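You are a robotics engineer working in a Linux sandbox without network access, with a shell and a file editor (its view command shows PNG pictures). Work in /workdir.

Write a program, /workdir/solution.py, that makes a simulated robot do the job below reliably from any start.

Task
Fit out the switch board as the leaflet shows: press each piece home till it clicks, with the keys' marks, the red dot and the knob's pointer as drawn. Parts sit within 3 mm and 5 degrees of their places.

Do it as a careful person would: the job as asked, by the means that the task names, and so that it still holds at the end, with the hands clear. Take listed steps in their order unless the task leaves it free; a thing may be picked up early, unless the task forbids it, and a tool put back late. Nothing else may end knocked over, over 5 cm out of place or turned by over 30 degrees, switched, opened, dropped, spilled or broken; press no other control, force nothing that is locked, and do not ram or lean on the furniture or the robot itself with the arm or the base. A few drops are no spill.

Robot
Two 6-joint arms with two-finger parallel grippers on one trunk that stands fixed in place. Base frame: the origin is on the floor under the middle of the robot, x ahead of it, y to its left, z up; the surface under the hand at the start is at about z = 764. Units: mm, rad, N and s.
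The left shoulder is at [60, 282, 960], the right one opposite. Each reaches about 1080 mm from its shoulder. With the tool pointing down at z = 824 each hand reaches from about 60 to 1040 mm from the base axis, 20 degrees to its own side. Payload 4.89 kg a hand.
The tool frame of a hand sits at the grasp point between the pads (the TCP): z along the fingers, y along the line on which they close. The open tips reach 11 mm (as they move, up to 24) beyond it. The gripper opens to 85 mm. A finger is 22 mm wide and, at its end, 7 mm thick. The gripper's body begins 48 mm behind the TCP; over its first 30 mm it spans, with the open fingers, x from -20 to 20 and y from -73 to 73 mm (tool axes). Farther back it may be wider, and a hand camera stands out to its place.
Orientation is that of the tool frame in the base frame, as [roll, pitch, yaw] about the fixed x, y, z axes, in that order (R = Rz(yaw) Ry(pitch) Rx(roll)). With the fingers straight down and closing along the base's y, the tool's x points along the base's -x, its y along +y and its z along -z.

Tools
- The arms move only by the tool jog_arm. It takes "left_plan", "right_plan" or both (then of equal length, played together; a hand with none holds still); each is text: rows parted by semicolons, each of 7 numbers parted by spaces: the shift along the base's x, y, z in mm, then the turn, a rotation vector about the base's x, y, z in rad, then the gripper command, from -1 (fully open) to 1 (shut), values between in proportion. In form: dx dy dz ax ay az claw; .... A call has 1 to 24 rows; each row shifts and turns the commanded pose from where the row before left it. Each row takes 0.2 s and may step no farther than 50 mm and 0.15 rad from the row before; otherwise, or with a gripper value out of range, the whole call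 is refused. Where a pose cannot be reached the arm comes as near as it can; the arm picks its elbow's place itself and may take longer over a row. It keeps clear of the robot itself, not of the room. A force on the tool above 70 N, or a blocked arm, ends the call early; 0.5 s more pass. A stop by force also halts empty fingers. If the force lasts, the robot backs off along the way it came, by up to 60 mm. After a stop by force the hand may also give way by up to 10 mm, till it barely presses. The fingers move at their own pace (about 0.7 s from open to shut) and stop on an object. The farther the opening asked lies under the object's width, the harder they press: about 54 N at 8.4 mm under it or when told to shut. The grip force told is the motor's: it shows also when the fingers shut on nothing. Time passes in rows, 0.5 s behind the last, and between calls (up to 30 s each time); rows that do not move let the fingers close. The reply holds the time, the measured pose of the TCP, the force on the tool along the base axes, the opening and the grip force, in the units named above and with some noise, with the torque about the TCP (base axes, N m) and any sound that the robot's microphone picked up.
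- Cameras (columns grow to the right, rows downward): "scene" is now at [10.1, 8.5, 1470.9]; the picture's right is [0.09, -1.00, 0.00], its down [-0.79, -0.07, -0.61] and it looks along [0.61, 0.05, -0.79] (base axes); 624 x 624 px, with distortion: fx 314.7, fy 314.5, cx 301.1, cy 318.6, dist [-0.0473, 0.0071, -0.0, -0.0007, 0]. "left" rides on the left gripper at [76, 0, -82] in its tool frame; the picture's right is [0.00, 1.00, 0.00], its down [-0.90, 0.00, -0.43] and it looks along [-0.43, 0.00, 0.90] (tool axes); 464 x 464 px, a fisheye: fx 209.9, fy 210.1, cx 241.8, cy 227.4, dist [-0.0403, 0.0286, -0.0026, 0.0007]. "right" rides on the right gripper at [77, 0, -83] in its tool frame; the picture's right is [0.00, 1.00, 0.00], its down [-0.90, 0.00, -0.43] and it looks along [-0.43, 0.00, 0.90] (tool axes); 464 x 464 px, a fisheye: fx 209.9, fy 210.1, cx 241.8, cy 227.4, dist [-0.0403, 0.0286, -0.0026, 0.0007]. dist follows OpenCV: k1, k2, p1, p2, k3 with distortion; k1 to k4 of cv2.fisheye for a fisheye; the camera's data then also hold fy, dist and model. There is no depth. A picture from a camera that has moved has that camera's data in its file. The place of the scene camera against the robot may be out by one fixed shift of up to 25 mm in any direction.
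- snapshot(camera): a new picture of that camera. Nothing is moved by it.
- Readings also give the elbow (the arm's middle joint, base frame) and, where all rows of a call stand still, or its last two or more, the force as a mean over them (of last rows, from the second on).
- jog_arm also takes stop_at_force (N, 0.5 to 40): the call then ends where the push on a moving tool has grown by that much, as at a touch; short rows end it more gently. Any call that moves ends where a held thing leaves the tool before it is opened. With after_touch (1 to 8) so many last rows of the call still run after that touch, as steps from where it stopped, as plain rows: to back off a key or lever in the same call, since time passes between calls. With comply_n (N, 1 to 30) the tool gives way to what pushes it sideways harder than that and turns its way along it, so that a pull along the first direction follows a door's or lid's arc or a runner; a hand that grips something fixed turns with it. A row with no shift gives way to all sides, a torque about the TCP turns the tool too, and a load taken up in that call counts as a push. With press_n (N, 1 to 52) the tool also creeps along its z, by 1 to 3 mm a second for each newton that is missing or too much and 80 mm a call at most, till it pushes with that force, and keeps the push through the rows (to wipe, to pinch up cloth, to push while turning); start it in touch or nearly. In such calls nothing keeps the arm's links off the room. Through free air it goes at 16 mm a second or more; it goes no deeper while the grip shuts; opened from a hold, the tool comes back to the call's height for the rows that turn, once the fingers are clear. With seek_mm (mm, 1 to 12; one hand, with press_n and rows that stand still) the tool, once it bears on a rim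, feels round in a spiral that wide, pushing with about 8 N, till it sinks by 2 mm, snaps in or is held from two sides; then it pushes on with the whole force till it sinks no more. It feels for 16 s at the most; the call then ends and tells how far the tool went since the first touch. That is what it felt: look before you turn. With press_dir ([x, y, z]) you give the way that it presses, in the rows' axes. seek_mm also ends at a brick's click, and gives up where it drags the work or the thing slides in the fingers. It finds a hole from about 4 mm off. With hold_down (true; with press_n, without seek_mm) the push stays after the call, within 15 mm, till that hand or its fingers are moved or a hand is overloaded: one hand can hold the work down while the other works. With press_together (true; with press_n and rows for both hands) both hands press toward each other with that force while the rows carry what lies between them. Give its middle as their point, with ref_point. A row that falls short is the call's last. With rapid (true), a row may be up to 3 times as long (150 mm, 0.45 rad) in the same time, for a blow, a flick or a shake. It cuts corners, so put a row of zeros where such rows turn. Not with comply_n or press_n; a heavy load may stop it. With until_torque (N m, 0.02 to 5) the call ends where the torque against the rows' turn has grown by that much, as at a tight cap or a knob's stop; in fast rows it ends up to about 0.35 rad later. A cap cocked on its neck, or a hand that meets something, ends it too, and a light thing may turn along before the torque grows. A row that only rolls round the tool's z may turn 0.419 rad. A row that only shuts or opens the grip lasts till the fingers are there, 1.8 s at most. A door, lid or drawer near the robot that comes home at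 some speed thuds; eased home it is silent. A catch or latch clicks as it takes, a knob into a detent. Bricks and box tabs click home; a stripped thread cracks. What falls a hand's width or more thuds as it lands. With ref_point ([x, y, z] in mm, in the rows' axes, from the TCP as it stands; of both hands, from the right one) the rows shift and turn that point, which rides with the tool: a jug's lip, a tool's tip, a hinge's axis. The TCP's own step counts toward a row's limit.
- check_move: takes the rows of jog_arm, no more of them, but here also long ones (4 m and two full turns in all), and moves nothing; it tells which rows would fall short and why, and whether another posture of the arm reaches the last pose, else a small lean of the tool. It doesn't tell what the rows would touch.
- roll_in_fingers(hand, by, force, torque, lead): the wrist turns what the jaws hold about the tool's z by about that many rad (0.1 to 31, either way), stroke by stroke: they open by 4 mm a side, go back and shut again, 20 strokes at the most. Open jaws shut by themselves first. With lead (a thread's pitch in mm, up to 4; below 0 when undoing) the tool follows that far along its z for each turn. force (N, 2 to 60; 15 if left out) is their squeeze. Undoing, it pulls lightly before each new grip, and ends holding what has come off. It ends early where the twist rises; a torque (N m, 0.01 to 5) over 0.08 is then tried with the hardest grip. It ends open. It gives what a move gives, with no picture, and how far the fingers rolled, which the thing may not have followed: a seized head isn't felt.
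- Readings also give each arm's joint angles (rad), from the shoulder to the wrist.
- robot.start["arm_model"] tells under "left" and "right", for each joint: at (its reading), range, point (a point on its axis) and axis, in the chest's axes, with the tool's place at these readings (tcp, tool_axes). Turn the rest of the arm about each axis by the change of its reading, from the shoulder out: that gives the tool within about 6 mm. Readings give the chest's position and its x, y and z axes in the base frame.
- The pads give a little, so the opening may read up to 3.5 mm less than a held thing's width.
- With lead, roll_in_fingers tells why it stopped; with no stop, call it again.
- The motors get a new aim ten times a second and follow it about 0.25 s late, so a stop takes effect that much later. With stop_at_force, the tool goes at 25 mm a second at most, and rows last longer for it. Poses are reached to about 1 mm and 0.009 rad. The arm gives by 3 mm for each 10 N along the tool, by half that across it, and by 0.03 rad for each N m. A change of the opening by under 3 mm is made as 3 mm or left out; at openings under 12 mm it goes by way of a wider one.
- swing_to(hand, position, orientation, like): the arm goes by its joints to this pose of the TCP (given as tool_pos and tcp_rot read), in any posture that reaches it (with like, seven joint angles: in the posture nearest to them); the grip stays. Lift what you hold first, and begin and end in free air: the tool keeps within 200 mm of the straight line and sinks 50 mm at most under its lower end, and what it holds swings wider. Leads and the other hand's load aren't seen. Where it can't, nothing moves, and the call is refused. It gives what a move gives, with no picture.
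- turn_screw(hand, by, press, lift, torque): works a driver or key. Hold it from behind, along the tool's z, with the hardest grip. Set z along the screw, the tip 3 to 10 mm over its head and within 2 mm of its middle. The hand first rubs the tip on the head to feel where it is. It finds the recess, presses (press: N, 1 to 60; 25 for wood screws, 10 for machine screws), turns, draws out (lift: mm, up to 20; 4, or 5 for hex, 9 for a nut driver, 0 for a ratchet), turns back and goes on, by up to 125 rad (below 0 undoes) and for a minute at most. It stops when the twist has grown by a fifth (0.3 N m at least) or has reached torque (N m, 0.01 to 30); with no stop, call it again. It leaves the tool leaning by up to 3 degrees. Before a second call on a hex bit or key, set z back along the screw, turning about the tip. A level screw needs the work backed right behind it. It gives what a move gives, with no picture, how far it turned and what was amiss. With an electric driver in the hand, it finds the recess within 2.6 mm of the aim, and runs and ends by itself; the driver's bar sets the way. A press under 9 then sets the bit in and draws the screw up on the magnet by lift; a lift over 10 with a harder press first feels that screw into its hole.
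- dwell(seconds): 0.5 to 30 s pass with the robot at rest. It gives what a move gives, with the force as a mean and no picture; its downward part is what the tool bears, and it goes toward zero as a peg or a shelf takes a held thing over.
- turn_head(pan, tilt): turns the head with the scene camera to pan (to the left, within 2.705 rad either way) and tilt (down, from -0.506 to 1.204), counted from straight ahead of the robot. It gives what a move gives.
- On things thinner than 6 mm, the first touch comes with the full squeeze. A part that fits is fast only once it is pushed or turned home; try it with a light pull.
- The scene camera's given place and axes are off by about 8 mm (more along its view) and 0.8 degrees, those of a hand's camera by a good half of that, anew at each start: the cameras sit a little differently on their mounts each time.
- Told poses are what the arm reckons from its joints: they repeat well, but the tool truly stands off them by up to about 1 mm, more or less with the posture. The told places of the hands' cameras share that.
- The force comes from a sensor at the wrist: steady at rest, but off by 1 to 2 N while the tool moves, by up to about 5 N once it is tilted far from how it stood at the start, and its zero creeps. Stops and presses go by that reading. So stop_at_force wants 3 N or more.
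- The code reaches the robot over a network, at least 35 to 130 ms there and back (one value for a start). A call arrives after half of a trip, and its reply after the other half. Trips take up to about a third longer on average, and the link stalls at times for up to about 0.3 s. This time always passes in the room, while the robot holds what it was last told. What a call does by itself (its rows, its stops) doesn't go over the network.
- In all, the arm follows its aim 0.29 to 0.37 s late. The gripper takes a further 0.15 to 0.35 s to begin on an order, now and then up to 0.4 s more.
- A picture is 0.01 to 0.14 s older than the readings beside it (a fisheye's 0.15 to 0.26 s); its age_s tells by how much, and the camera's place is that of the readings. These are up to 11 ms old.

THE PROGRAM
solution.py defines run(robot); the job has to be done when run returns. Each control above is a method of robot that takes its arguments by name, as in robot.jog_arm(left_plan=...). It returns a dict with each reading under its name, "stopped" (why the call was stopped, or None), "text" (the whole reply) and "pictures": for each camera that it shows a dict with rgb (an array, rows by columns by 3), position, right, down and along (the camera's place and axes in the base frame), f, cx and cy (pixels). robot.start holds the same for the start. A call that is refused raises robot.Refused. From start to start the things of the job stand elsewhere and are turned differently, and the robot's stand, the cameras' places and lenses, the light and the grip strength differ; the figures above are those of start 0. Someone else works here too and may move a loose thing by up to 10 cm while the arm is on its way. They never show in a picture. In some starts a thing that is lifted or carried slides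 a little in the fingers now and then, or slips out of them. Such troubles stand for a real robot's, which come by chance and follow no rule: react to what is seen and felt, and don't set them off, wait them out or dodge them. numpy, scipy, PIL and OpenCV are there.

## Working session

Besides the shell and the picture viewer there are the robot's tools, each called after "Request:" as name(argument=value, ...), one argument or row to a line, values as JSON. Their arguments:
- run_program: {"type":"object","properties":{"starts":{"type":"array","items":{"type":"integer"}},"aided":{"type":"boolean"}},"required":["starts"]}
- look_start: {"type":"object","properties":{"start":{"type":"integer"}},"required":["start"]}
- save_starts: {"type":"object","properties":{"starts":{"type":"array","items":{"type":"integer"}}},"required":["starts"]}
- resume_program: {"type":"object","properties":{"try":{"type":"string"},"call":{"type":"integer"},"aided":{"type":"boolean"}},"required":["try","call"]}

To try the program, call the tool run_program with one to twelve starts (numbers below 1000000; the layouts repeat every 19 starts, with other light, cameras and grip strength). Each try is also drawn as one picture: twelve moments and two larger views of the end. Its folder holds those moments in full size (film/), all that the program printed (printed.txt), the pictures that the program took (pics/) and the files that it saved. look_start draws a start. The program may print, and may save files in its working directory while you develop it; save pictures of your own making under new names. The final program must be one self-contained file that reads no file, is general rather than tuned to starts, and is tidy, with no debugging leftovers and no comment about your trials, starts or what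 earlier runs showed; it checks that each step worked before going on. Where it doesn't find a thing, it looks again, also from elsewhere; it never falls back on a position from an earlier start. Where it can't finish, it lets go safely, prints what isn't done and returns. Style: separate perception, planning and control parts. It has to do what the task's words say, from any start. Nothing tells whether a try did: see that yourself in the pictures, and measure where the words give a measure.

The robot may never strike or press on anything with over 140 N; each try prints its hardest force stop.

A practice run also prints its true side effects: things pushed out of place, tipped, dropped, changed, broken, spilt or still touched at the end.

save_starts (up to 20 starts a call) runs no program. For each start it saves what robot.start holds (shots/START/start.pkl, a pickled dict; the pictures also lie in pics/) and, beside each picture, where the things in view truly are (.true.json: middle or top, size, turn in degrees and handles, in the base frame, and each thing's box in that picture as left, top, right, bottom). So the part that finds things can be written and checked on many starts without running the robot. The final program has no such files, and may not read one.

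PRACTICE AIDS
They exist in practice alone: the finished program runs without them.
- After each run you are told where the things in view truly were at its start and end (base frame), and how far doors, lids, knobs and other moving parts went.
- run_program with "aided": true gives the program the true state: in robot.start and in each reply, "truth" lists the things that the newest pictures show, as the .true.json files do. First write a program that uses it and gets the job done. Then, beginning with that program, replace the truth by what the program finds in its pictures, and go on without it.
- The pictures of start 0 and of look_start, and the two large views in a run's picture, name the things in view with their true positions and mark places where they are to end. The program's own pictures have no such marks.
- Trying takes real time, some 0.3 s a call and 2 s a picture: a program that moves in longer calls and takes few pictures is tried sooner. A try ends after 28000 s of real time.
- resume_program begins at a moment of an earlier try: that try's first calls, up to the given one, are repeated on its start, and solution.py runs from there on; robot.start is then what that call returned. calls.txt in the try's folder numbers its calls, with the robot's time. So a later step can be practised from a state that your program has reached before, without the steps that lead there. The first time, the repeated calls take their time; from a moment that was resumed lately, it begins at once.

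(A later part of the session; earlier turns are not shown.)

```bash
cd /workdir && cat src/a_geometry.py src/b_shapes.py
```

```text
"""Fit out the switch board as its leaflet shows.

The file has five parts: geometry, the shapes of the things, perception,
planning and control.  Lengths are in mm, angles in rad, forces in N.  A pose
is a 4 x 4 matrix in the robot's base frame unless its name says otherwise.
"""
import itertools
from dataclasses import dataclass
from functools import cached_property, lru_cache

import cv2
import numpy as np
from scipy import ndimage
from scipy.optimize import least_squares
from scipy.spatial import ConvexHull
from scipy.spatial.transform import Rotation

# =============================================================================
# Geometry
# =============================================================================

X, Y, Z = np.eye(3)


def unit(v):
    v = np.asarray(v, float)
    return v / np.maximum(np.linalg.norm(v, axis=-1, keepdims=True), 1e-12)


def turn(vector):
    """The rotation matrix of a rotation vector."""
    return cv2.Rodrigues(np.asarray(vector, float))[0]


def turn_vector(matrix):
    return Rotation.from_matrix(matrix).as_rotvec()


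def pose(rotation=None, position=(0, 0, 0)):
    out = np.eye(4)
    if rotation is not None:
        out[:3, :3] = rotation
    out[:3, 3] = position
    return out


def inverse(p):
    return pose(p[:3, :3].T, -p[:3, :3].T @ p[:3, 3])


def apply(p, points):
    return np.asarray(points, float) @ p[:3, :3].T + p[:3, 3]


def shifted(p, shift):
    return pose(p[:3, :3], p[:3, 3] + shift)


def nudged(p, step):
    """A pose shifted by step[:3] and turned about its own origin by step[3:]."""
    return pose(turn(step[3:]) @ p[:3, :3], p[:3, 3] + step[:3])


def offset_between(a, b):
    """The step that nudges pose a onto pose b."""
    return np.r_[b[:3, 3] - a[:3, 3], turn_vector(b[:3, :3] @ a[:3, :3].T)]


def distance_between(a, b):
    """How far two poses lie apart, and the angle between them."""
    step = offset_between(a, b)
    return np.linalg.norm(step[:3]), np.linalg.norm(step[3:])


def frame(y, z):
    """The rotation with a given z axis and its y axis as near as can be to a given one."""
    x = unit(np.cross(y, z))
    return np.c_[x, np.cross(unit(z), x), unit(z)]


def wrap(angle):
    return (angle + np.pi) % (2 * np.pi) - np.pi


def angle_between(a, b):
    return float(np.arccos(np.clip(unit(a) @ unit(b), -1, 1)))


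def levelling(direction, onto=Z):
    """The shortest rotation that brings a direction onto another."""
    axis = np.cross(unit(direction), onto)
    if np.linalg.norm(axis) < 1e-6:
        axis = np.cross(onto, X if abs(onto[0]) < 0.9 else Y)
    return turn(unit(axis) * angle_between(direction, onto))


def triangle_points(a, b, c, spacing):
    """Evenly spread points on a triangle."""
    area = np.linalg.norm(np.cross(b - a, c - a)) / 2
    count = max(1, int(round(area / spacing ** 2)))
    k = np.arange(count)
    s, t = np.sqrt((k + 0.5) / count), (k * 0.618034 + 0.5) % 1
    return a + s[:, None] * ((b - a) * (1 - t[:, None]) + (c - a) * t[:, None]), area / count


class Solid:
    """The convex hull of some points, rounded off by a radius, in one colour."""

    def __init__(self, points, colour, radius=0.0):
        self.points = np.asarray(points, float)
        self.colour, self.radius = colour, radius
        self.hull = ConvexHull(self.points)
        self.planes = np.unique(self.hull.equations.round(5) + 0.0, axis=0)
        self.planes[:, 3] -= radius
        self.rim = None

    def edge_samples(self, spacing):
        """Rows of point, direction and the normals of the two faces that meet there."""
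        hull, rows = self.hull, []
        for a, neighbours in enumerate(hull.neighbors):
            for corner, b in enumerate(neighbours):
                na, nb = hull.equations[a, :3], hull.equations[b, :3]
                if a < b and na @ nb < 0.99995:
                    p, q = self.points[np.delete(hull.simplices[a], corner)]
                    length = np.linalg.norm(q - p)
                    count = max(1, int(round(length / spacing))) if length > 0.5 else 0
                    rows += [[p + (k + 0.5) / count * (q - p), (q - p) / length, na, nb] for k in range(count)]
        return np.array(rows)

    def surface_samples(self, spacing):
        """Points on the faces, their normals and the area that each stands for."""
        points, normals, areas = [], [], []
        for simplex, plane in zip(self.hull.simplices, self.hull.equations):
            spread, area = triangle_points(*self.points[simplex], spacing)
            points.append(spread + self.radius * plane[:3])
            normals.append(np.tile(plane[:3], (len(spread), 1)))
            areas.append(np.full(len(spread), area))
        return np.vstack(points), np.vstack(normals), np.concatenate(areas)


def box(xs, ys, zs, colour, radius=0.0):
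    """A box; each extent is a (low, high) pair or a width about zero."""
    spans = [(-s / 2, s / 2) if np.isscalar(s) else s for s in (xs, ys, zs)]
    spans = [(low + radius, high - radius) for low, high in spans]
    return Solid(list(itertools.product(*spans)), colour, radius)


def lathe(profile, colour, centre=(0, 0), sides=20):
    """A convex round body about z, from (radius, z) pairs."""
    angles = np.arange(sides) * 2 * np.pi / sides
    grow = 2 / (1 + np.cos(np.pi / sides))
    return Solid([(centre[0] + grow * r * np.cos(a), centre[1] + grow * r * np.sin(a), z)
                  for r, z in profile for a in angles], colour)


def moved(solid, p):
    return Solid(apply(p, solid.points), solid.colour, solid.radius)


class Shape:
    """A rigid union of solids, with samples of its edges and its surface."""

    def __init__(self, solids, spacing=2.0):
        self.solids, self.spacing = solids, spacing
        self.planes = np.vstack([s.planes for s in solids]).astype(np.float32)
        self.first_plane = np.cumsum([0] + [len(s.planes) for s in solids[:-1]])
        self.colours = np.array([s.colour for s in solids])
        corners = np.vstack([s.points + s.radius * d for s in solids for d in np.r_[np.eye(3), -np.eye(3)]])
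        self.corners = corners[ConvexHull(corners).vertices]
        self.centre = (corners.min(0) + corners.max(0)) / 2
        self.reach = np.linalg.norm(corners - self.centre, axis=1).max()

    @cached_property
    def edges(self):
        """Edge samples, the solid that each belongs to and its rounding."""
        edges = [s.edge_samples(self.spacing) for s in self.solids]
        owner = np.concatenate([np.full(len(e), i) for i, e in enumerate(edges)])
        return np.vstack(edges), owner, np.array([s.radius for s in self.solids])[owner]

    @cached_property
    def surface(self):
        """Points on the outer surface, their normals, areas and solids."""
        faces = [s.surface_samples(self.spacing) for s in self.solids]
        owner = np.concatenate([np.full(len(f[0]), i) for i, f in enumerate(faces)])
        points, normals, areas = (np.concatenate([f[k] for f in faces]) for k in range(3))
        outer = self.depth_inside(points + 0.03 * normals) < 0
        return points[outer], normals[outer], areas[outer], owner[outer]

    @cached_property
    def skin(self):
        """Points on the faces and the edges."""
        samples, _, radius = self.edges
        return np.vstack([self.surface[0], samples[:, 0] + radius[:, None] * unit(samples[:, 2] + samples[:, 3])])

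    def depth_inside(self, points):
        """How deep points lie in the shape; negative outside."""
        outside = points @ self.planes[:, :3].T + self.planes[:, 3]
        return -np.maximum.reduceat(outside, self.first_plane, axis=1).min(axis=1)

    def crossings(self, points, eye, margin):
        """Where the line from each point (0) to the eye (1) enters and leaves each solid."""
        normals = self.planes[:, :3].T
        start = points.astype(np.float32) @ normals + (self.planes[:, 3] - np.float32(margin))
        slope = (eye - points).astype(np.float32) @ normals
        slope[np.abs(slope) < 1e-6] = 1e-6
        at = -start / slope
        return (np.maximum.reduceat(np.where(slope < 0, at, -9), self.first_plane, axis=1),
                np.minimum.reduceat(np.where(slope > 0, at, 1), self.first_plane, axis=1))

    def hides(self, points, eye, owner=None, margin=-0.15):
        """Whether the shape stands between each point and the eye."""
        enter, leave = self.crossings(points, eye, margin)
        hit = np.maximum(enter, 0) < leave
        if owner is not None:
            hit[np.arange(len(points)), owner] = False
        return hit.any(axis=1)

    def colour_along(self, points, eye):
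        """The colour that the eye sees toward each point, or -1 where it looks past the shape."""
        enter, leave = self.crossings(points, eye, 0.0)
        nearness = np.where(enter < leave, leave, -np.inf)
        return np.where(np.isfinite(nearness.max(1)), self.colours[nearness.argmax(1)], -1)

    def visible_edges(self, eye):
        """Edge samples seen from an eye: points, outward normals across the line of sight, outline flags."""
        samples, owner, radius = self.edges
        points, along, na, nb = samples.transpose(1, 0, 2)
        sight = unit(eye - points)
        facing_a, facing_b = (na * sight).sum(1), (nb * sight).sum(1)
        outline = (facing_a > 0) != (facing_b > 0)
        crease = (np.minimum(facing_a, facing_b) > 0.25) & ((na * nb).sum(1) < 0.5) & (radius < 1.6)
        index = np.flatnonzero((outline | crease) & (np.abs((along * sight).sum(1)) < 0.93))
        middle = unit(na + nb)[index]
        out = unit(np.cross(along[index], sight[index]))
        out *= np.where((out * middle).sum(1) < 0, -1, 1)[:, None]
        points = points[index] + radius[index, None] * np.where(outline[index, None], out, middle)
        seen = ~self.hides(points, eye, owner[index])
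        return points[seen], along[index][seen], out[seen], outline[index][seen]

    def visible_surface(self, eye):
        """Surface samples seen from an eye: points, colours and the area that each shows."""
        points, normals, areas, owner = self.surface
        facing = (normals * unit(eye - points)).sum(1)
        index = np.flatnonzero(facing > 0.05)
        index = index[~self.hides(points[index], eye, owner[index])]
        return points[index], self.colours[owner[index]], (areas * facing)[index]


# =============================================================================
# The things of the job
# =============================================================================

(WHITE, DARK, BLUE, CREAM, RED, CHROME, GREY, BRASS, GREEN, MINT,
 WOOD, WALNUT, CLOTH, PLATE, PIT) = range(15)

# How each colour looks from deep shade to glare, and how much its two hue values scatter.
PALETTE = {
    WHITE: (0.018, 0.024, [(60, 56, 48), (101, 97, 87), (166, 166, 157), (207, 208, 198), (280, 281, 277)]),
    DARK: (0.045, 0.05, [(4, 2, 1), (10, 6, 4), (20, 16, 12), (32, 31, 30), (100, 99, 97)]),
    BLUE: (0.12, 0.09, [(10, 16, 27), (21, 36, 62), (47, 82, 133), (85, 107, 146), (130, 147, 178)]),
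    CREAM: (0.018, 0.028, [(47, 37, 23), (80, 69, 51), (147, 139, 115), (183, 175, 147),
                           (220, 211, 186), (290, 285, 270)]),
    RED: (0.17, 0.06, [(54, 11, 5), (87, 18, 13), (140, 35, 30), (163, 63, 59), (200, 125, 122)]),
    CHROME: (0.08, 0.09, [(33, 20, 7), (75, 58, 43), (105, 99, 92), (181, 173, 169)]),
    GREY: (0.018, 0.02, [(36, 33, 27), (85, 85, 81), (116, 120, 116), (151, 155, 153), (185, 189, 188)]),
    BRASS: (0.06, 0.18, [(46, 31, 6), (73, 59, 22), (144, 120, 58), (178, 160, 88)]),
    GREEN: (0.13, 0.055, [(17, 28, 10), (33, 73, 36), (55, 131, 71), (69, 140, 82), (105, 159, 116)]),
    MINT: (0.05, 0.03, [(50, 68, 43), (73, 112, 74), (120, 181, 126), (158, 211, 166)]),
    WOOD: (0.02, 0.035, [(42, 30, 19), (80, 61, 42), (120, 92, 64), (150, 119, 87)]),
    WALNUT: (0.036, 0.055, [(28, 16, 6), (51, 35, 22), (77, 56, 41), (122, 98, 81)]),
    CLOTH: (0.011, 0.013, [(75, 64, 61), (121, 108, 105), (161, 149, 146), (235, 221, 219)]),
    PLATE: (0.009, 0.015, [(105, 99, 79), (163, 157, 131), (232, 226, 199), (262, 257, 232)]),
    PIT: (0.022, 0.04, [(30, 27, 18), (65, 60, 47), (151, 145, 121)])}
# The usual look of the large surfaces, and how well each tells the colour of the light.
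MIDDLE_TONES = {WOOD: ((114, 87, 60), 0.3), WALNUT: ((88.5, 65, 48), 0.03), CLOTH: ((174.3, 160.7, 158.5), 1.0),
                PLATE: ((186, 179.3, 151.3), 0.6)}

# The board's frame lies in the middle of its cover plate: x toward the keys'
# row, y to the left.  Heights of the surfaces around it, in that frame:
TABLE_LEVEL, WOOD_LEVEL, TRAY_LEVEL = -48.0, -40.0, -34.0
TABLE_HEIGHT = 764.0


def wedge(section, width, colour):
    """A prism along y with a given (x, z) section."""
    return Solid([(x, y, z) for x, z in section for y in (-width / 2, width / 2)], colour)


def disc(radius, level, colour, centre):
    return lathe([(radius, level), (radius, level + 0.05)], colour, centre, 12)


def rocker_switch(colour, mark):
    return [box(38, 19, (-16, 0), DARK, 0.8), box(44, 24, (0, 11), colour, 0.8),
            wedge([(-17, 11), (-17, 12.2), (0, 13.2), (0, 11)], 17, colour),
            wedge([(17, 11), (16.6, 17.8), (0, 13.2), (0, 11)], 17, colour), mark]


@dataclass(eq=False)
class Kind:
    """A sort of part.  Its frame sits on its seating face, turned as the leaflet shows it."""
    name: str
    shape: Shape
    symmetry: int            # how many turns about z look alike; 0 if all do
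    depth: float = 16.0      # how far it goes from first touching its seat
    round: bool = False
    marks: int = 0           # how many of its solids, from the last, are marks on a face


KEY = Kind("piano switch", Shape(rocker_switch(WHITE, box((-14.2, -9.2), 11, (12.7, 12.75), RED))), 1, marks=1)
BELL = Kind("bell push", Shape(rocker_switch(BLUE, disc(5, 13, WHITE, (-9, 0)))), 1, marks=1)
FUSE = Kind("china fuse", Shape([
    box(36, 16, (-16, 0), CREAM, 0.3), box(44, 22, (0, 5.3), CREAM, 0.8), box(33.5, 13, (3, 20.6), CREAM, 2.5),
    box((18, 18.2), 8, (-13, -4), BRASS), box((-18.2, -18), 8, (-13, -4), BRASS)]), 2, marks=2)
PILOT = Kind("pilot lamp", Shape([
    lathe([(7.2, -16), (9, -13), (9, 0)], DARK), lathe([(12.3, 0), (12.3, 3.3)], CHROME),
    lathe([(10.5, 3), (10.5, 11), (8.8, 16), (5.1, 19.2), (1, 19.9)], RED)]), 0, round=True)
REGULATOR = Kind("fan regulator", Shape([
    box(40, 40, (-16, 0), DARK, 0.5), box(46, 46, (0, 11), GREY, 0.5),
    box(5, 8, (11, 22), BRASS), disc(2.3, 11, RED, (17.8, 0))]), 1, marks=1)
SOCKET = Kind("two-pin socket", Shape([
    box(36, 40, (-16, 0), DARK, 0.5), box(46, 46, (0, 17), WHITE, 0.5),
    disc(2.8, 17, DARK, (0, 9.5)), disc(2.8, 17, DARK, (0, -9.5))]), 2, marks=2)
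KNOB = Kind("fan knob", Shape([
    lathe([(13.1, 0), (11.9, 17.5)], DARK), box((0.5, 11.9), 3.5, (17.9, 17.95), WHITE)]), 1, 11.0, round=True, marks=1)
NIGHT = Kind("night lamp", Shape([
    box(24, 34, (0, 18), GREEN, 2), lathe([(7, 18), (11.3, 23), (13.3, 30), (11.3, 38), (6.5, 44)], MINT),
    *[lathe([(1, -15), (2.4, -12), (2.4, 0)], BRASS, (0, y), 10) for y in (-9.5, 9.5)]]), 2, 15.0)
KINDS = (KEY, BELL, PILOT, FUSE, SOCKET, REGULATOR, KNOB, NIGHT)


@dataclass(eq=False)
class Seat:
    """A place on the board, with the length and width of its opening."""
    kind: Kind
    position: tuple
    opening: tuple = None
    carrier: Kind = None


# In the order of the leaflet's steps.
SEATS = [Seat(KEY, (36, y, 0), (38.7, 19.7)) for y in (80, 40, 0, -40)] + [
    Seat(BELL, (36, -80, 0), (38.7, 19.7)),
    Seat(PILOT, (-36, 48, 0), (18.6, 18.6)), Seat(FUSE, (-36, 88, 0), (36.7, 16.7)),
    Seat(SOCKET, (-36, -76, 0), (36.7, 40.7)), Seat(REGULATOR, (-36, -6, 0), (40.7, 40.7)),
    Seat(KNOB, (-36, -6, 11), carrier=REGULATOR), Seat(NIGHT, (-36, -76, 17), carrier=SOCKET)]


def opening_of(seat):
    (x, y, _), (length, width) = seat.position, seat.opening
    if seat.kind.symmetry == 0:
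        return lathe([(length / 2, 0), (length / 2, 0.05)], PIT, (x, y))
    return box((x - length / 2, x + length / 2), (y - width / 2, y + width / 2), (0, 0.05), PIT)


COVER = Shape([box(146, 226, (-0.05, 0), PLATE)] + [opening_of(s) for s in SEATS if s.opening], 4.0)

# What the parts stand on and between, from the lowest to the highest.
FURNITURE = [box(330, 700, (TABLE_LEVEL, WOOD_LEVEL), WOOD),
             box((-127, 110), (160, 320), (WOOD_LEVEL, TRAY_LEVEL), WALNUT),
             box((-54, 16), (-320, -170), (WOOD_LEVEL, TRAY_LEVEL), WALNUT),
             box((60, 100), (-275, -215), (WOOD_LEVEL, -24), WALNUT),
             *[box(sorted((58 * i, 90 * i)), sorted((88 * j, 131 * j)), (WOOD_LEVEL, -28), WALNUT)
               for i in (-1, 1) for j in (-1, 1)],
             box(156, 236, (WOOD_LEVEL, -0.1), WALNUT)]

FIXTURE, BOX = Shape(FURNITURE), Shape(FURNITURE[-1:])
TABLE_TOP = box((-410, 185), 1000, (TABLE_LEVEL - 20, TABLE_LEVEL), CLOTH)
LEAFLET = wedge([(185, TABLE_LEVEL), (320, 220), (400, 220), (400, TABLE_LEVEL)], 660, WHITE)
SURROUNDINGS = Shape([box(2000, 2000, (-200, TABLE_LEVEL), CLOTH), LEAFLET, *FURNITURE])
# Beside the parts board lie tools and cloths, which the hands had better keep away from.
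SIDELINES = Shape([box(700, ys, (TABLE_LEVEL, 25), CLOTH) for ys in ((-900, -400), (400, 900))])

CAMERA_IN_TOOL = np.array([76.0, 0.0, -82.0])


def finger_reach(gap):
    """How far the finger tips stand beyond the tool's point at an opening."""
    return np.sqrt(57.5 ** 2 - (gap / 2 - 5.6) ** 2) - 33.3


@lru_cache(maxsize=None)
def hand_shape(gap):
    """The gripper in its tool frame, at an opening in whole mm."""
    half, tip = gap / 2, finger_reach(gap)
    elbow = -87 + 14 * (1 - gap / 85)
    sections = [(11, [(half, tip), (half + 7, tip), (half + 12, tip - 8), (half + 14, tip - 38), (half, tip - 38)]),
                (14, [(half + 1, tip - 38), (half + 15, tip - 36), (half + 31, tip - 46), (half + 31, tip - 56),
                      (half + 2, tip - 50)]),
                (19.5, [(7, -76), (17, -83), (half + 14, tip - 47), (half + 8, tip - 38), (half + 1, tip - 43)]),
                (14, [(half + 19, tip - 51), (half + 32, tip - 51), (69, elbow - 5), (38, elbow - 5)])]
    solids = [Solid([(x, side * y, z) for y, z in section for x in (-width, width)], DARK)
              for width, section in sections for side in (-1, 1)]
    palm = Solid([(i * x, j * y, z) for x, y, z in ((20, 28, -48), (22, 40, -72), (32, 40, -97))
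                  for i in (-1, 1) for j in (-1, 1)], DARK)
    return Shape(solids + [palm], 4.0)


WRIST = Shape([lathe([(42, -280), (42, -95)], DARK, sides=10), box((30, 94), 48, (-116, -78), DARK),
               box((-58, -30), 60, (-122, -78), DARK)], 12.0)


@lru_cache(maxsize=None)
def hand_points(gap):
    """Points all over the gripper, its camera and the wrist, at an opening in whole mm."""
    gripper = hand_shape(gap)
    near = gripper.skin[:, 2] > finger_reach(gap) - 25
    return np.vstack([gripper.skin[near], gripper.skin[~near][::4], gripper.corners, WRIST.skin]).astype(np.float32)


def whole(gap):
    return int(round(np.clip(gap, 0, 85)))
```

```bash
cd /workdir && cat src/c_perception.py
```

```text
# =============================================================================
# Perception
# =============================================================================

class View:
    """A picture with its camera, and the grippers that may stand in it as (shape, pose) pairs, its own first."""

    def __init__(self, picture, mount=None, hands=()):
        axes = np.c_[picture["right"], picture["down"], picture["along"]]
        self.told = pose(Rotation.from_matrix(axes).as_matrix(), picture["position"])
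        self.pose = self.told if mount is None else self.told @ mount
        self.focal = np.array([picture["f"], picture.get("fy", picture["f"])])
        self.middle = np.array([picture["cx"], picture["cy"]])
        self.distortion = np.r_[picture.get("dist", []), np.zeros(5)]
        self.fisheye = picture.get("model") == "fisheye"
        self.image = np.asarray(picture["rgb"], np.float32) / 255
        self.hands = list(hands)
        self.evidence = None

    @property
    def eye(self):
        return self.pose[:3, 3]

    def project(self, points, camera=None):
        camera = self.pose if camera is None else camera
        local = (points - camera[:3, 3]) @ camera[:3, :3]
        flat, depth, k = local[..., :2], local[..., 2:], self.distortion
        if self.fisheye:
            radius = np.sqrt(flat[..., :1] ** 2 + flat[..., 1:] ** 2) + 1e-9
            angle = np.minimum(np.arctan2(radius, depth), 1.5)
            a2 = angle * angle
            flat = flat * (angle * (1 + a2 * (k[0] + a2 * (k[1] + a2 * (k[2] + a2 * k[3])))) / radius)
        else:
            flat = np.clip(flat / np.maximum(depth, 1e-3), -2, 2)
            r2 = (flat * flat).sum(-1, keepdims=True)
            skew = k[[3, 2]]
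            flat = flat * (1 + r2 * (k[0] + r2 * (k[1] + r2 * k[4])) + 2 * (flat @ skew)[..., None]) + r2 * skew
        return flat * self.focal + self.middle

    @property
    def rays(self):
        """For every second pixel of a fisheye, the direction in which it looks, in the camera's axes."""
        rows, columns = self.image.shape[:2]
        flat = (np.mgrid[0.5:columns:2, 0.5:rows:2].T - self.middle) / self.focal
        radius = np.linalg.norm(flat, axis=2, keepdims=True)
        angles = np.linspace(0, 1.5, 200)
        radii = angles * np.polyval(np.r_[self.distortion[3::-1], 1], angles ** 2)
        angle = np.interp(radius, np.maximum.accumulate(radii), angles)
        return np.dstack([unit(flat) * np.sin(angle), np.cos(angle)])

    @cached_property
    def field(self):
        """The pixels that the lens covers."""
        rows, columns = self.image.shape[:2]
        inside = np.zeros((rows, columns), np.uint8)
        inside[4:-4, 4:-4] = 1
        if self.fisheye:
            v, u = np.mgrid[:rows, :columns]
            lit = ndimage.binary_fill_holes(cv2.blur(self.image.max(2), (5, 5)) > 0.05)
            near = np.hypot(u - self.middle[0], v - self.middle[1]) < 0.44 * columns
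            inside &= cv2.erode((lit | near).astype(np.uint8), np.ones((11, 11), np.uint8))
        return inside

    @cached_property
    def covered(self):
        """The pixels on or next to a gripper."""
        covered = np.zeros_like(self.field)
        for shape, tool in self.hands:
            for solid in shape.solids:
                if ((apply(tool, solid.points) - self.eye) @ self.pose[:3, 2]).min() > 0:
                    self.paint(covered, solid, tool, 1)
        if self.hands:
            covered[int(self.middle[1] + 0.62 * self.focal[1]):] = 1
        return cv2.dilate(covered, np.ones((9, 9), np.uint8))

    @cached_property
    def clear(self):
        return self.field * (1 - self.covered)

    def paint(self, canvas, solid, where, value):
        """Fill in the outline of a solid."""
        if solid.rim is None:
            corners = solid.points[solid.hull.vertices]
            t = np.linspace(0, 1, 9)[:, None, None, None]
            solid.rim = (corners[:, None] * t + corners[None] * (1 - t)).reshape(-1, 3)
        outline = cv2.convexHull(np.int32(self.project(apply(where, solid.rim)) * 8))
        cv2.fillConvexPoly(canvas, outline, value, shift=3)

    def sample(self, image, pixels, mode=cv2.INTER_LINEAR):
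        pixels = np.asarray(pixels, np.float32)
        count = pixels.size // 2
        padded = np.zeros((-(-max(count, 1) // 1024) * 1024, 2), np.float32)
        padded[:count] = pixels.reshape(-1, 2)
        values = cv2.remap(image, padded.reshape(-1, 1024, 2), None, mode)
        return values.reshape(-1, *image.shape[2:])[:count].reshape(pixels.shape[:-1] + image.shape[2:])

    def shows(self, points, others=(), held=False):
        """Which points are in plain sight; others are (shape, pose) pairs that may hide them."""
        seen = self.sample(self.field if held else self.clear, self.project(points), cv2.INTER_NEAREST) > 0
        if len(points) == 0:
            return seen
        if held:
            others = [*others, *self.hands]
        middle = points.mean(0)
        spread, sight = np.linalg.norm(points - middle, axis=1).max(), unit(self.eye - middle)
        for shape, where in others:
            aside = apply(where, shape.centre) - middle
            if np.linalg.norm(aside - sight * max(aside @ sight, 0)) < spread + shape.reach:
                local = inverse(where)
                seen &= ~shape.hides(apply(local, points), apply(local, self.eye), margin=0.7)
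        return seen


# ----- colours ---------------------------------------------------------------

def tone_and_hue(rgb):
    red, green, blue = np.moveaxis(np.log(np.minimum(rgb, 1) + np.float32(0.04)), -1, 0)
    return (red + green + blue) / 3, red - green, blue - green


def colour_chance(values, colour, gain):
    """How well a colour of the palette explains pixels with given tones and hues."""
    tone, warmth, blueness = values
    scatter_w, scatter_b, shades = PALETTE[colour]
    tones = np.linspace(-3.3, 0.1, 86)
    grain = (0.003 / np.exp(tones)) ** 2
    known, known_w, known_b = tone_and_hue(ndimage.zoom(np.array(shades) / 255, (4, 1), order=1) * gain)
    beyond = np.maximum(np.maximum(known[0] - tones, tones - known[-1]), 0)
    spread_w, spread_b = np.sqrt(scatter_w ** 2 + grain), np.sqrt(scatter_b ** 2 + grain)
    peak = np.exp(-(beyond / 0.25) ** 2) / (spread_w * spread_b * (known[-1] - known[0] + 0.5))
    table = np.float32([np.interp(tones, known, known_w), np.interp(tones, known, known_b), spread_w, spread_b, peak])
    table = table[:, np.rint((tone - tones[0]) / (tones[1] - tones[0])).astype(np.intp)]
    misfit = ((warmth - table[0]) / table[2]) ** 2 + ((blueness - table[1]) / table[3]) ** 2
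    return table[4] / (1 + misfit / 6) ** 4


def backdrop(view, board):
    """The colour that each pixel would show of the bare table and board; -1 where it looks past them."""
    camera = inverse(board) @ view.pose
    eye, rays = camera[:3, 3], view.rays @ camera[:3, :3].T
    labels, nearest = np.full(rays.shape[:2], -1, np.int8), np.full(rays.shape[:2], np.inf)
    for solid in [TABLE_TOP, *FURNITURE, *COVER.solids]:
        low, high = ((bound - eye) / rays for bound in (solid.points.min(0), solid.points.max(0)))
        enter, leave = np.minimum(low, high).max(2), np.maximum(low, high).min(2)
        hit = (enter < leave) & (enter > 0) & (enter < nearest)
        labels[hit], nearest[hit] = solid.colour, enter[hit]
    return cv2.resize(labels, view.image.shape[1::-1], interpolation=cv2.INTER_NEAREST)


def light_gain(view, labels):
    """How much brighter than in the palette a view shows things, in each channel."""
    gains, weights = [np.full(3, 0.3)], [1e-3]
    for colour, (middle, steadiness) in MIDDLE_TONES.items():
        pixels = view.image[(labels == colour) & (view.clear > 0)][::5]
        if len(pixels) > 150:
            shade = np.median(pixels[:, 1]) + 0.01
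            median = shade * np.median((pixels + 0.01) / (pixels[:, 1:2] + 0.01), axis=0) - 0.01
            if median.max() < 0.95:
                gains.append(np.log(np.maximum(median, 0.01) * 255 / middle))
                weights.append(steadiness * min(len(pixels), 600))
    return np.exp(np.average(gains, axis=0, weights=weights))


def weigh_colours(view, board, fitted=()):
    """Note in a view how much better each part's colour explains each pixel than what is known to be there."""
    labels = backdrop(view, board)
    gain = light_gain(view, labels)
    values = tone_and_hue(cv2.GaussianBlur(view.image, (0, 0), 0.6))
    chances = np.array([colour_chance(values, colour, gain) for colour in range(len(PALETTE))])
    expected = np.uint8([labels == colour for colour in range(len(PALETTE))])
    expected[WOOD] |= expected[WALNUT]
    expected[PLATE] |= expected[PIT]
    expected[DARK] = view.covered
    for shape, where in fitted:
        for solid in shape.solids:
            view.paint(expected[solid.colour], solid, where, 1)
    ground = np.max([chance * cv2.dilate(area, np.ones((7, 7), np.uint8)) for chance, area in zip(chances, expected)], 0)
    chances = chances[:WOOD] + 1.5
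    rivals = 0.3 * np.maximum(np.log(chances / chances.max(0)), -5)
    evidence = np.minimum(np.log(chances / (ground + 3)), np.where(labels < 0, 0.4, 2))
    view.evidence = np.clip(evidence + rivals, -2, 2).astype(np.float16) * view.field


# ----- edges -----------------------------------------------------------------

@dataclass
class Marks:
    """Points of a shape, each with the line in a picture on which it was found."""
    points: np.ndarray
    pixels: np.ndarray
    normals: np.ndarray
    weights: np.ndarray


def expected_edges(view, shape, where, others, held):
    """Visible edge samples: points, their outward directions, outline flags, pixels and pixel normals."""
    points, along, out, outline = shape.visible_edges(apply(inverse(where), view.eye))
    seen = view.shows(apply(where, points), others, held)
    points, along, out, outline = points[seen], along[seen], out[seen], outline[seen]
    pixels, ahead, beside = view.project(apply(where, [points, points + 0.5 * along, points + 0.5 * out]))
    normals = unit((ahead - pixels)[:, ::-1] * (-1, 1))
    normals *= np.where(((beside - pixels) * normals).sum(1) < 0, -1, 1)[:, None]
    return points, out, outline, pixels, normals


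def sharp_marks(view, shape, where, radius, others=(), held=False):
    """Find each edge as a peak of the picture's gradient within a radius of pixels."""
    points, _, outline, pixels, normals = expected_edges(view, shape, where, others, held)
    steps = np.arange(-np.ceil(2 * radius) - 2, np.ceil(2 * radius) + 2.5) / 2
    along = np.array([-0.8, 0, 0.8])[:, None, None, None] * (normals[:, None, ::-1] * (-1, 1))
    profile = view.sample(view.image, pixels[:, None] + steps[:, None] * normals[:, None] + along,
                          cv2.INTER_CUBIC).mean(0)
    slope = np.linalg.norm(profile[:, 2:] - profile[:, :-2], axis=2)
    peak = (slope[:, 1:-1] >= slope[:, :-2]) & (slope[:, 1:-1] >= slope[:, 2:])
    merit = peak * np.sqrt(slope[:, 1:-1]) * np.exp(-(steps[2:-2] / radius) ** 2)
    best, rows = merit.argmax(1), np.arange(len(points))
    before, top, after = (slope[rows, best + k] for k in range(3))
    offset = steps[best + 2] + 0.25 * (before - after) / np.minimum(before - 2 * top + after, -1e-9)
    found = merit.max(1) > 0
    weights = found * np.clip((top - 0.025) / 0.08, 0, 1) * np.where(outline, 1.0, 0.5)
    return Marks(points, pixels + np.where(found, offset, 0)[:, None] * normals, normals, weights)


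def colour_marks(view, shape, where, radius, others=(), held=False):
    """Find each edge between two colours as the place where one gives way to the other."""
    points, out, _, pixels, normals = expected_edges(view, shape, where, others, held)
    eye = apply(inverse(where), view.eye)
    inner, outer = (shape.colour_along(points + 0.7 * side * out, eye) for side in (-1, 1))
    use = (inner != outer) & (inner >= 0) & (inner != CHROME)
    points, pixels, normals, inner, outer = points[use], pixels[use], normals[use], inner[use], outer[use]
    steps = np.arange(-np.ceil(radius) - 1.5, np.ceil(radius) + 2)
    spots = np.rint(pixels[:, None] + steps[:, None] * normals[:, None]).astype(int)
    u, v = np.clip(spots, 0, np.array(view.image.shape[1::-1]) - 1).transpose(2, 0, 1)
    behind = np.where(outer[:, None] < 0, 0, view.evidence[outer[:, None], v, u])
    gain = np.cumsum(np.clip(view.evidence[inner[:, None], v, u] - behind, -1.5, 1.5), axis=1)
    places = steps[:-1] + 0.5
    merit = gain[:, :-1] - 1.5 * (places / radius) ** 2
    chance = np.exp(merit - merit.max(1, keepdims=True))
    chance /= chance.sum(1, keepdims=True)
    offset = chance @ places
    top = gain[np.arange(len(points)), merit.argmax(1)]
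    stepped = np.clip(np.minimum(top - np.minimum(gain.min(1), 0), top - gain[:, -1] + 1) / 2.5, 0.15, 1)
    weights = stepped / (1 + 0.5 * (chance @ places ** 2 - offset ** 2))
    return Marks(points, pixels + offset[:, None] * normals, normals, weights)


def linearise(view, marks, where):
    """How far marks lie from their lines, and how that changes as the pose is nudged."""
    points = apply(where, marks.points)
    pixels = view.project(points + np.r_[[(0, 0, 0)], 0.1 * np.eye(3)][:, None])
    gaps = ((pixels - marks.pixels) * marks.normals).sum(2)
    slope = (gaps[1:] - gaps[0]).T / 0.1
    return gaps[0], np.c_[slope, np.cross(points - where[:3, 3], slope)]


def stiffness(shift, rotation, axes=np.eye(3)):
    """The information matrix of a pose that is known to within given spreads along given axes."""
    both = np.kron(np.eye(2), axes)
    return both @ np.diag(1 / np.r_[np.ones(3) * shift, np.ones(3) * rotation] ** 2) @ both.T


COARSE = ((colour_marks, 9), (colour_marks, 7), (colour_marks, 5), (colour_marks, 4), (colour_marks, 3))
FINE = ((sharp_marks, 2.2), (sharp_marks, 1.6), (sharp_marks, 1.2))
WIDE = ((sharp_marks, 7), (sharp_marks, 4.5), (sharp_marks, 3)) + FINE


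def fit_pose(shape, start, views, stages, others=(), prior=None, held=False):
    """Move a shape till its edges lie on those in the views; a prior is a pose and its stiffness."""
    where, damping = start, stiffness(6.0, 0.3)
    for finder, radius in stages:
        marks = [finder(view, shape, where, radius, others, held) for view in views]
        lines = [linearise(view, m, where) for view, m in zip(views, marks)]
        gaps, slopes = (np.concatenate([line[k] for line in lines]) for k in range(2))
        weights = np.concatenate([m.weights for m in marks]) / max(1.0, radius / 2.5) ** 2
        hold, pull = damping, np.zeros(6)
        if prior is not None:
            hold, pull = hold + prior[1], prior[1] @ offset_between(where, prior[0])
        step = np.zeros(6)
        for width in (0.9, 0.6, 0.45, 0.35, 0.35):
            trust = weights / (1 + ((gaps + slopes @ step) / (width * radius)) ** 2) ** 2
            step = np.linalg.solve(slopes.T @ (trust[:, None] * slopes) + hold, pull - slopes.T @ (trust * gaps))
        where = nudged(where, step)
    return where


def edge_support(shape, where, views, others=(), held=False):
    """The share of a shape's visible edges that the views bear out, and how many there are."""
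    found, count = 0.0, 0
    for view in views:
        marks = sharp_marks(view, shape, where, 1.5, others, held)
        gaps = linearise(view, marks, where)[0]
        found += (np.minimum(2 * marks.weights, 1) * np.exp(-(gaps / 0.8) ** 2)).sum()
        count += len(gaps)
    return found / max(count, 1), count


# ----- the board -------------------------------------------------------------

def level_grid(where, xs, ys, level):
    """Points of a level plane, in rows along x and columns along y."""
    x, y = np.meshgrid(xs, ys, indexing="ij")
    return apply(where, np.dstack([x, y, np.full(x.shape, level)]))


def spot_board(view, middle, reach, yaws):
    """The pose at which the cover plate's pattern best matches a view, and how well it does."""
    cell = 2.0
    flat = level_grid(np.eye(4), np.arange(-78, 79, cell), np.arange(-118, 119, cell), 0.02)
    pattern = COVER.colour_along(flat.reshape(-1, 3), 1e5 * Z) == PLATE
    pattern = cv2.blur(pattern.reshape(flat.shape[:2]).astype(np.float32), (2, 2), anchor=(0, 0))
    xs, ys = np.arange(-reach - 78, reach + 79, cell), np.arange(-reach - 118, reach + 119, cell)
    best = (None, -1.0)
    for yaw in yaws:
        around = pose(turn(yaw * Z), middle)
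        seen = view.sample(view.image[..., 1], view.project(level_grid(around, xs, ys, 0)))
        match = cv2.matchTemplate(seen, pattern, cv2.TM_CCOEFF_NORMED)
        i, j = np.unravel_index(match.argmax(), match.shape)
        if match[i, j] > best[1]:
            best = (around @ pose(None, (i * cell - reach, j * cell - reach, 0)), float(match[i, j]))
    return best


def yaw_of(p):
    return float(np.arctan2(p[1, 0], p[0, 0]))


def calibrate(views, board):
    """From views of the bare plate: the camera's offset on its mount, the board's pose, the misfit in pixels."""
    sightings = []
    for view in views:
        where, match = spot_board(view, board[:3, 3], 40, yaw_of(board) + np.radians([-2, 0, 2]))
        where = fit_pose(COVER, where, [view], WIDE)
        support, count = edge_support(COVER, where, [view])
        if support > 0.5 and count > 120:
            sightings.append((view, sharp_marks(view, COVER, where, 1.2)))
    if len(sightings) < 3:
        return None

    def unpack(x):
        return nudged(np.eye(4), x[:6]), nudged(board, np.r_[x[6:9], 0, 0, x[9]])

    def gaps(x):
        mount, where = unpack(x)
        return np.concatenate([((view.project(apply(where, m.points), view.told @ mount) - m.pixels)
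                                * m.normals).sum(1)[m.weights > 0.4] for view, m in sightings])

    def misfit(x):
        return np.r_[gaps(x), x[:3] / 3, x[3:6] / 0.008, 2 * x[8]]

    x = least_squares(misfit, np.zeros(10), x_scale="jac").x
    x = least_squares(misfit, x, x_scale="jac", loss="soft_l1", f_scale=0.5).x
    return (*unpack(x), float(np.median(np.abs(gaps(x)))))


def track_board(view, board, others):
    """The board's pose as one view shows it; the box has a little play between its corner blocks."""
    prior = (board, stiffness((1.0, 1.0, 0.05), (0.0005, 0.0005, 0.004)))
    where = fit_pose(COVER, board, [view], WIDE[2:], others, prior)
    support, count = edge_support(COVER, where, [view], others)
    return where if support > 0.4 and count > 60 and distance_between(where, board)[0] < 4 else board
```

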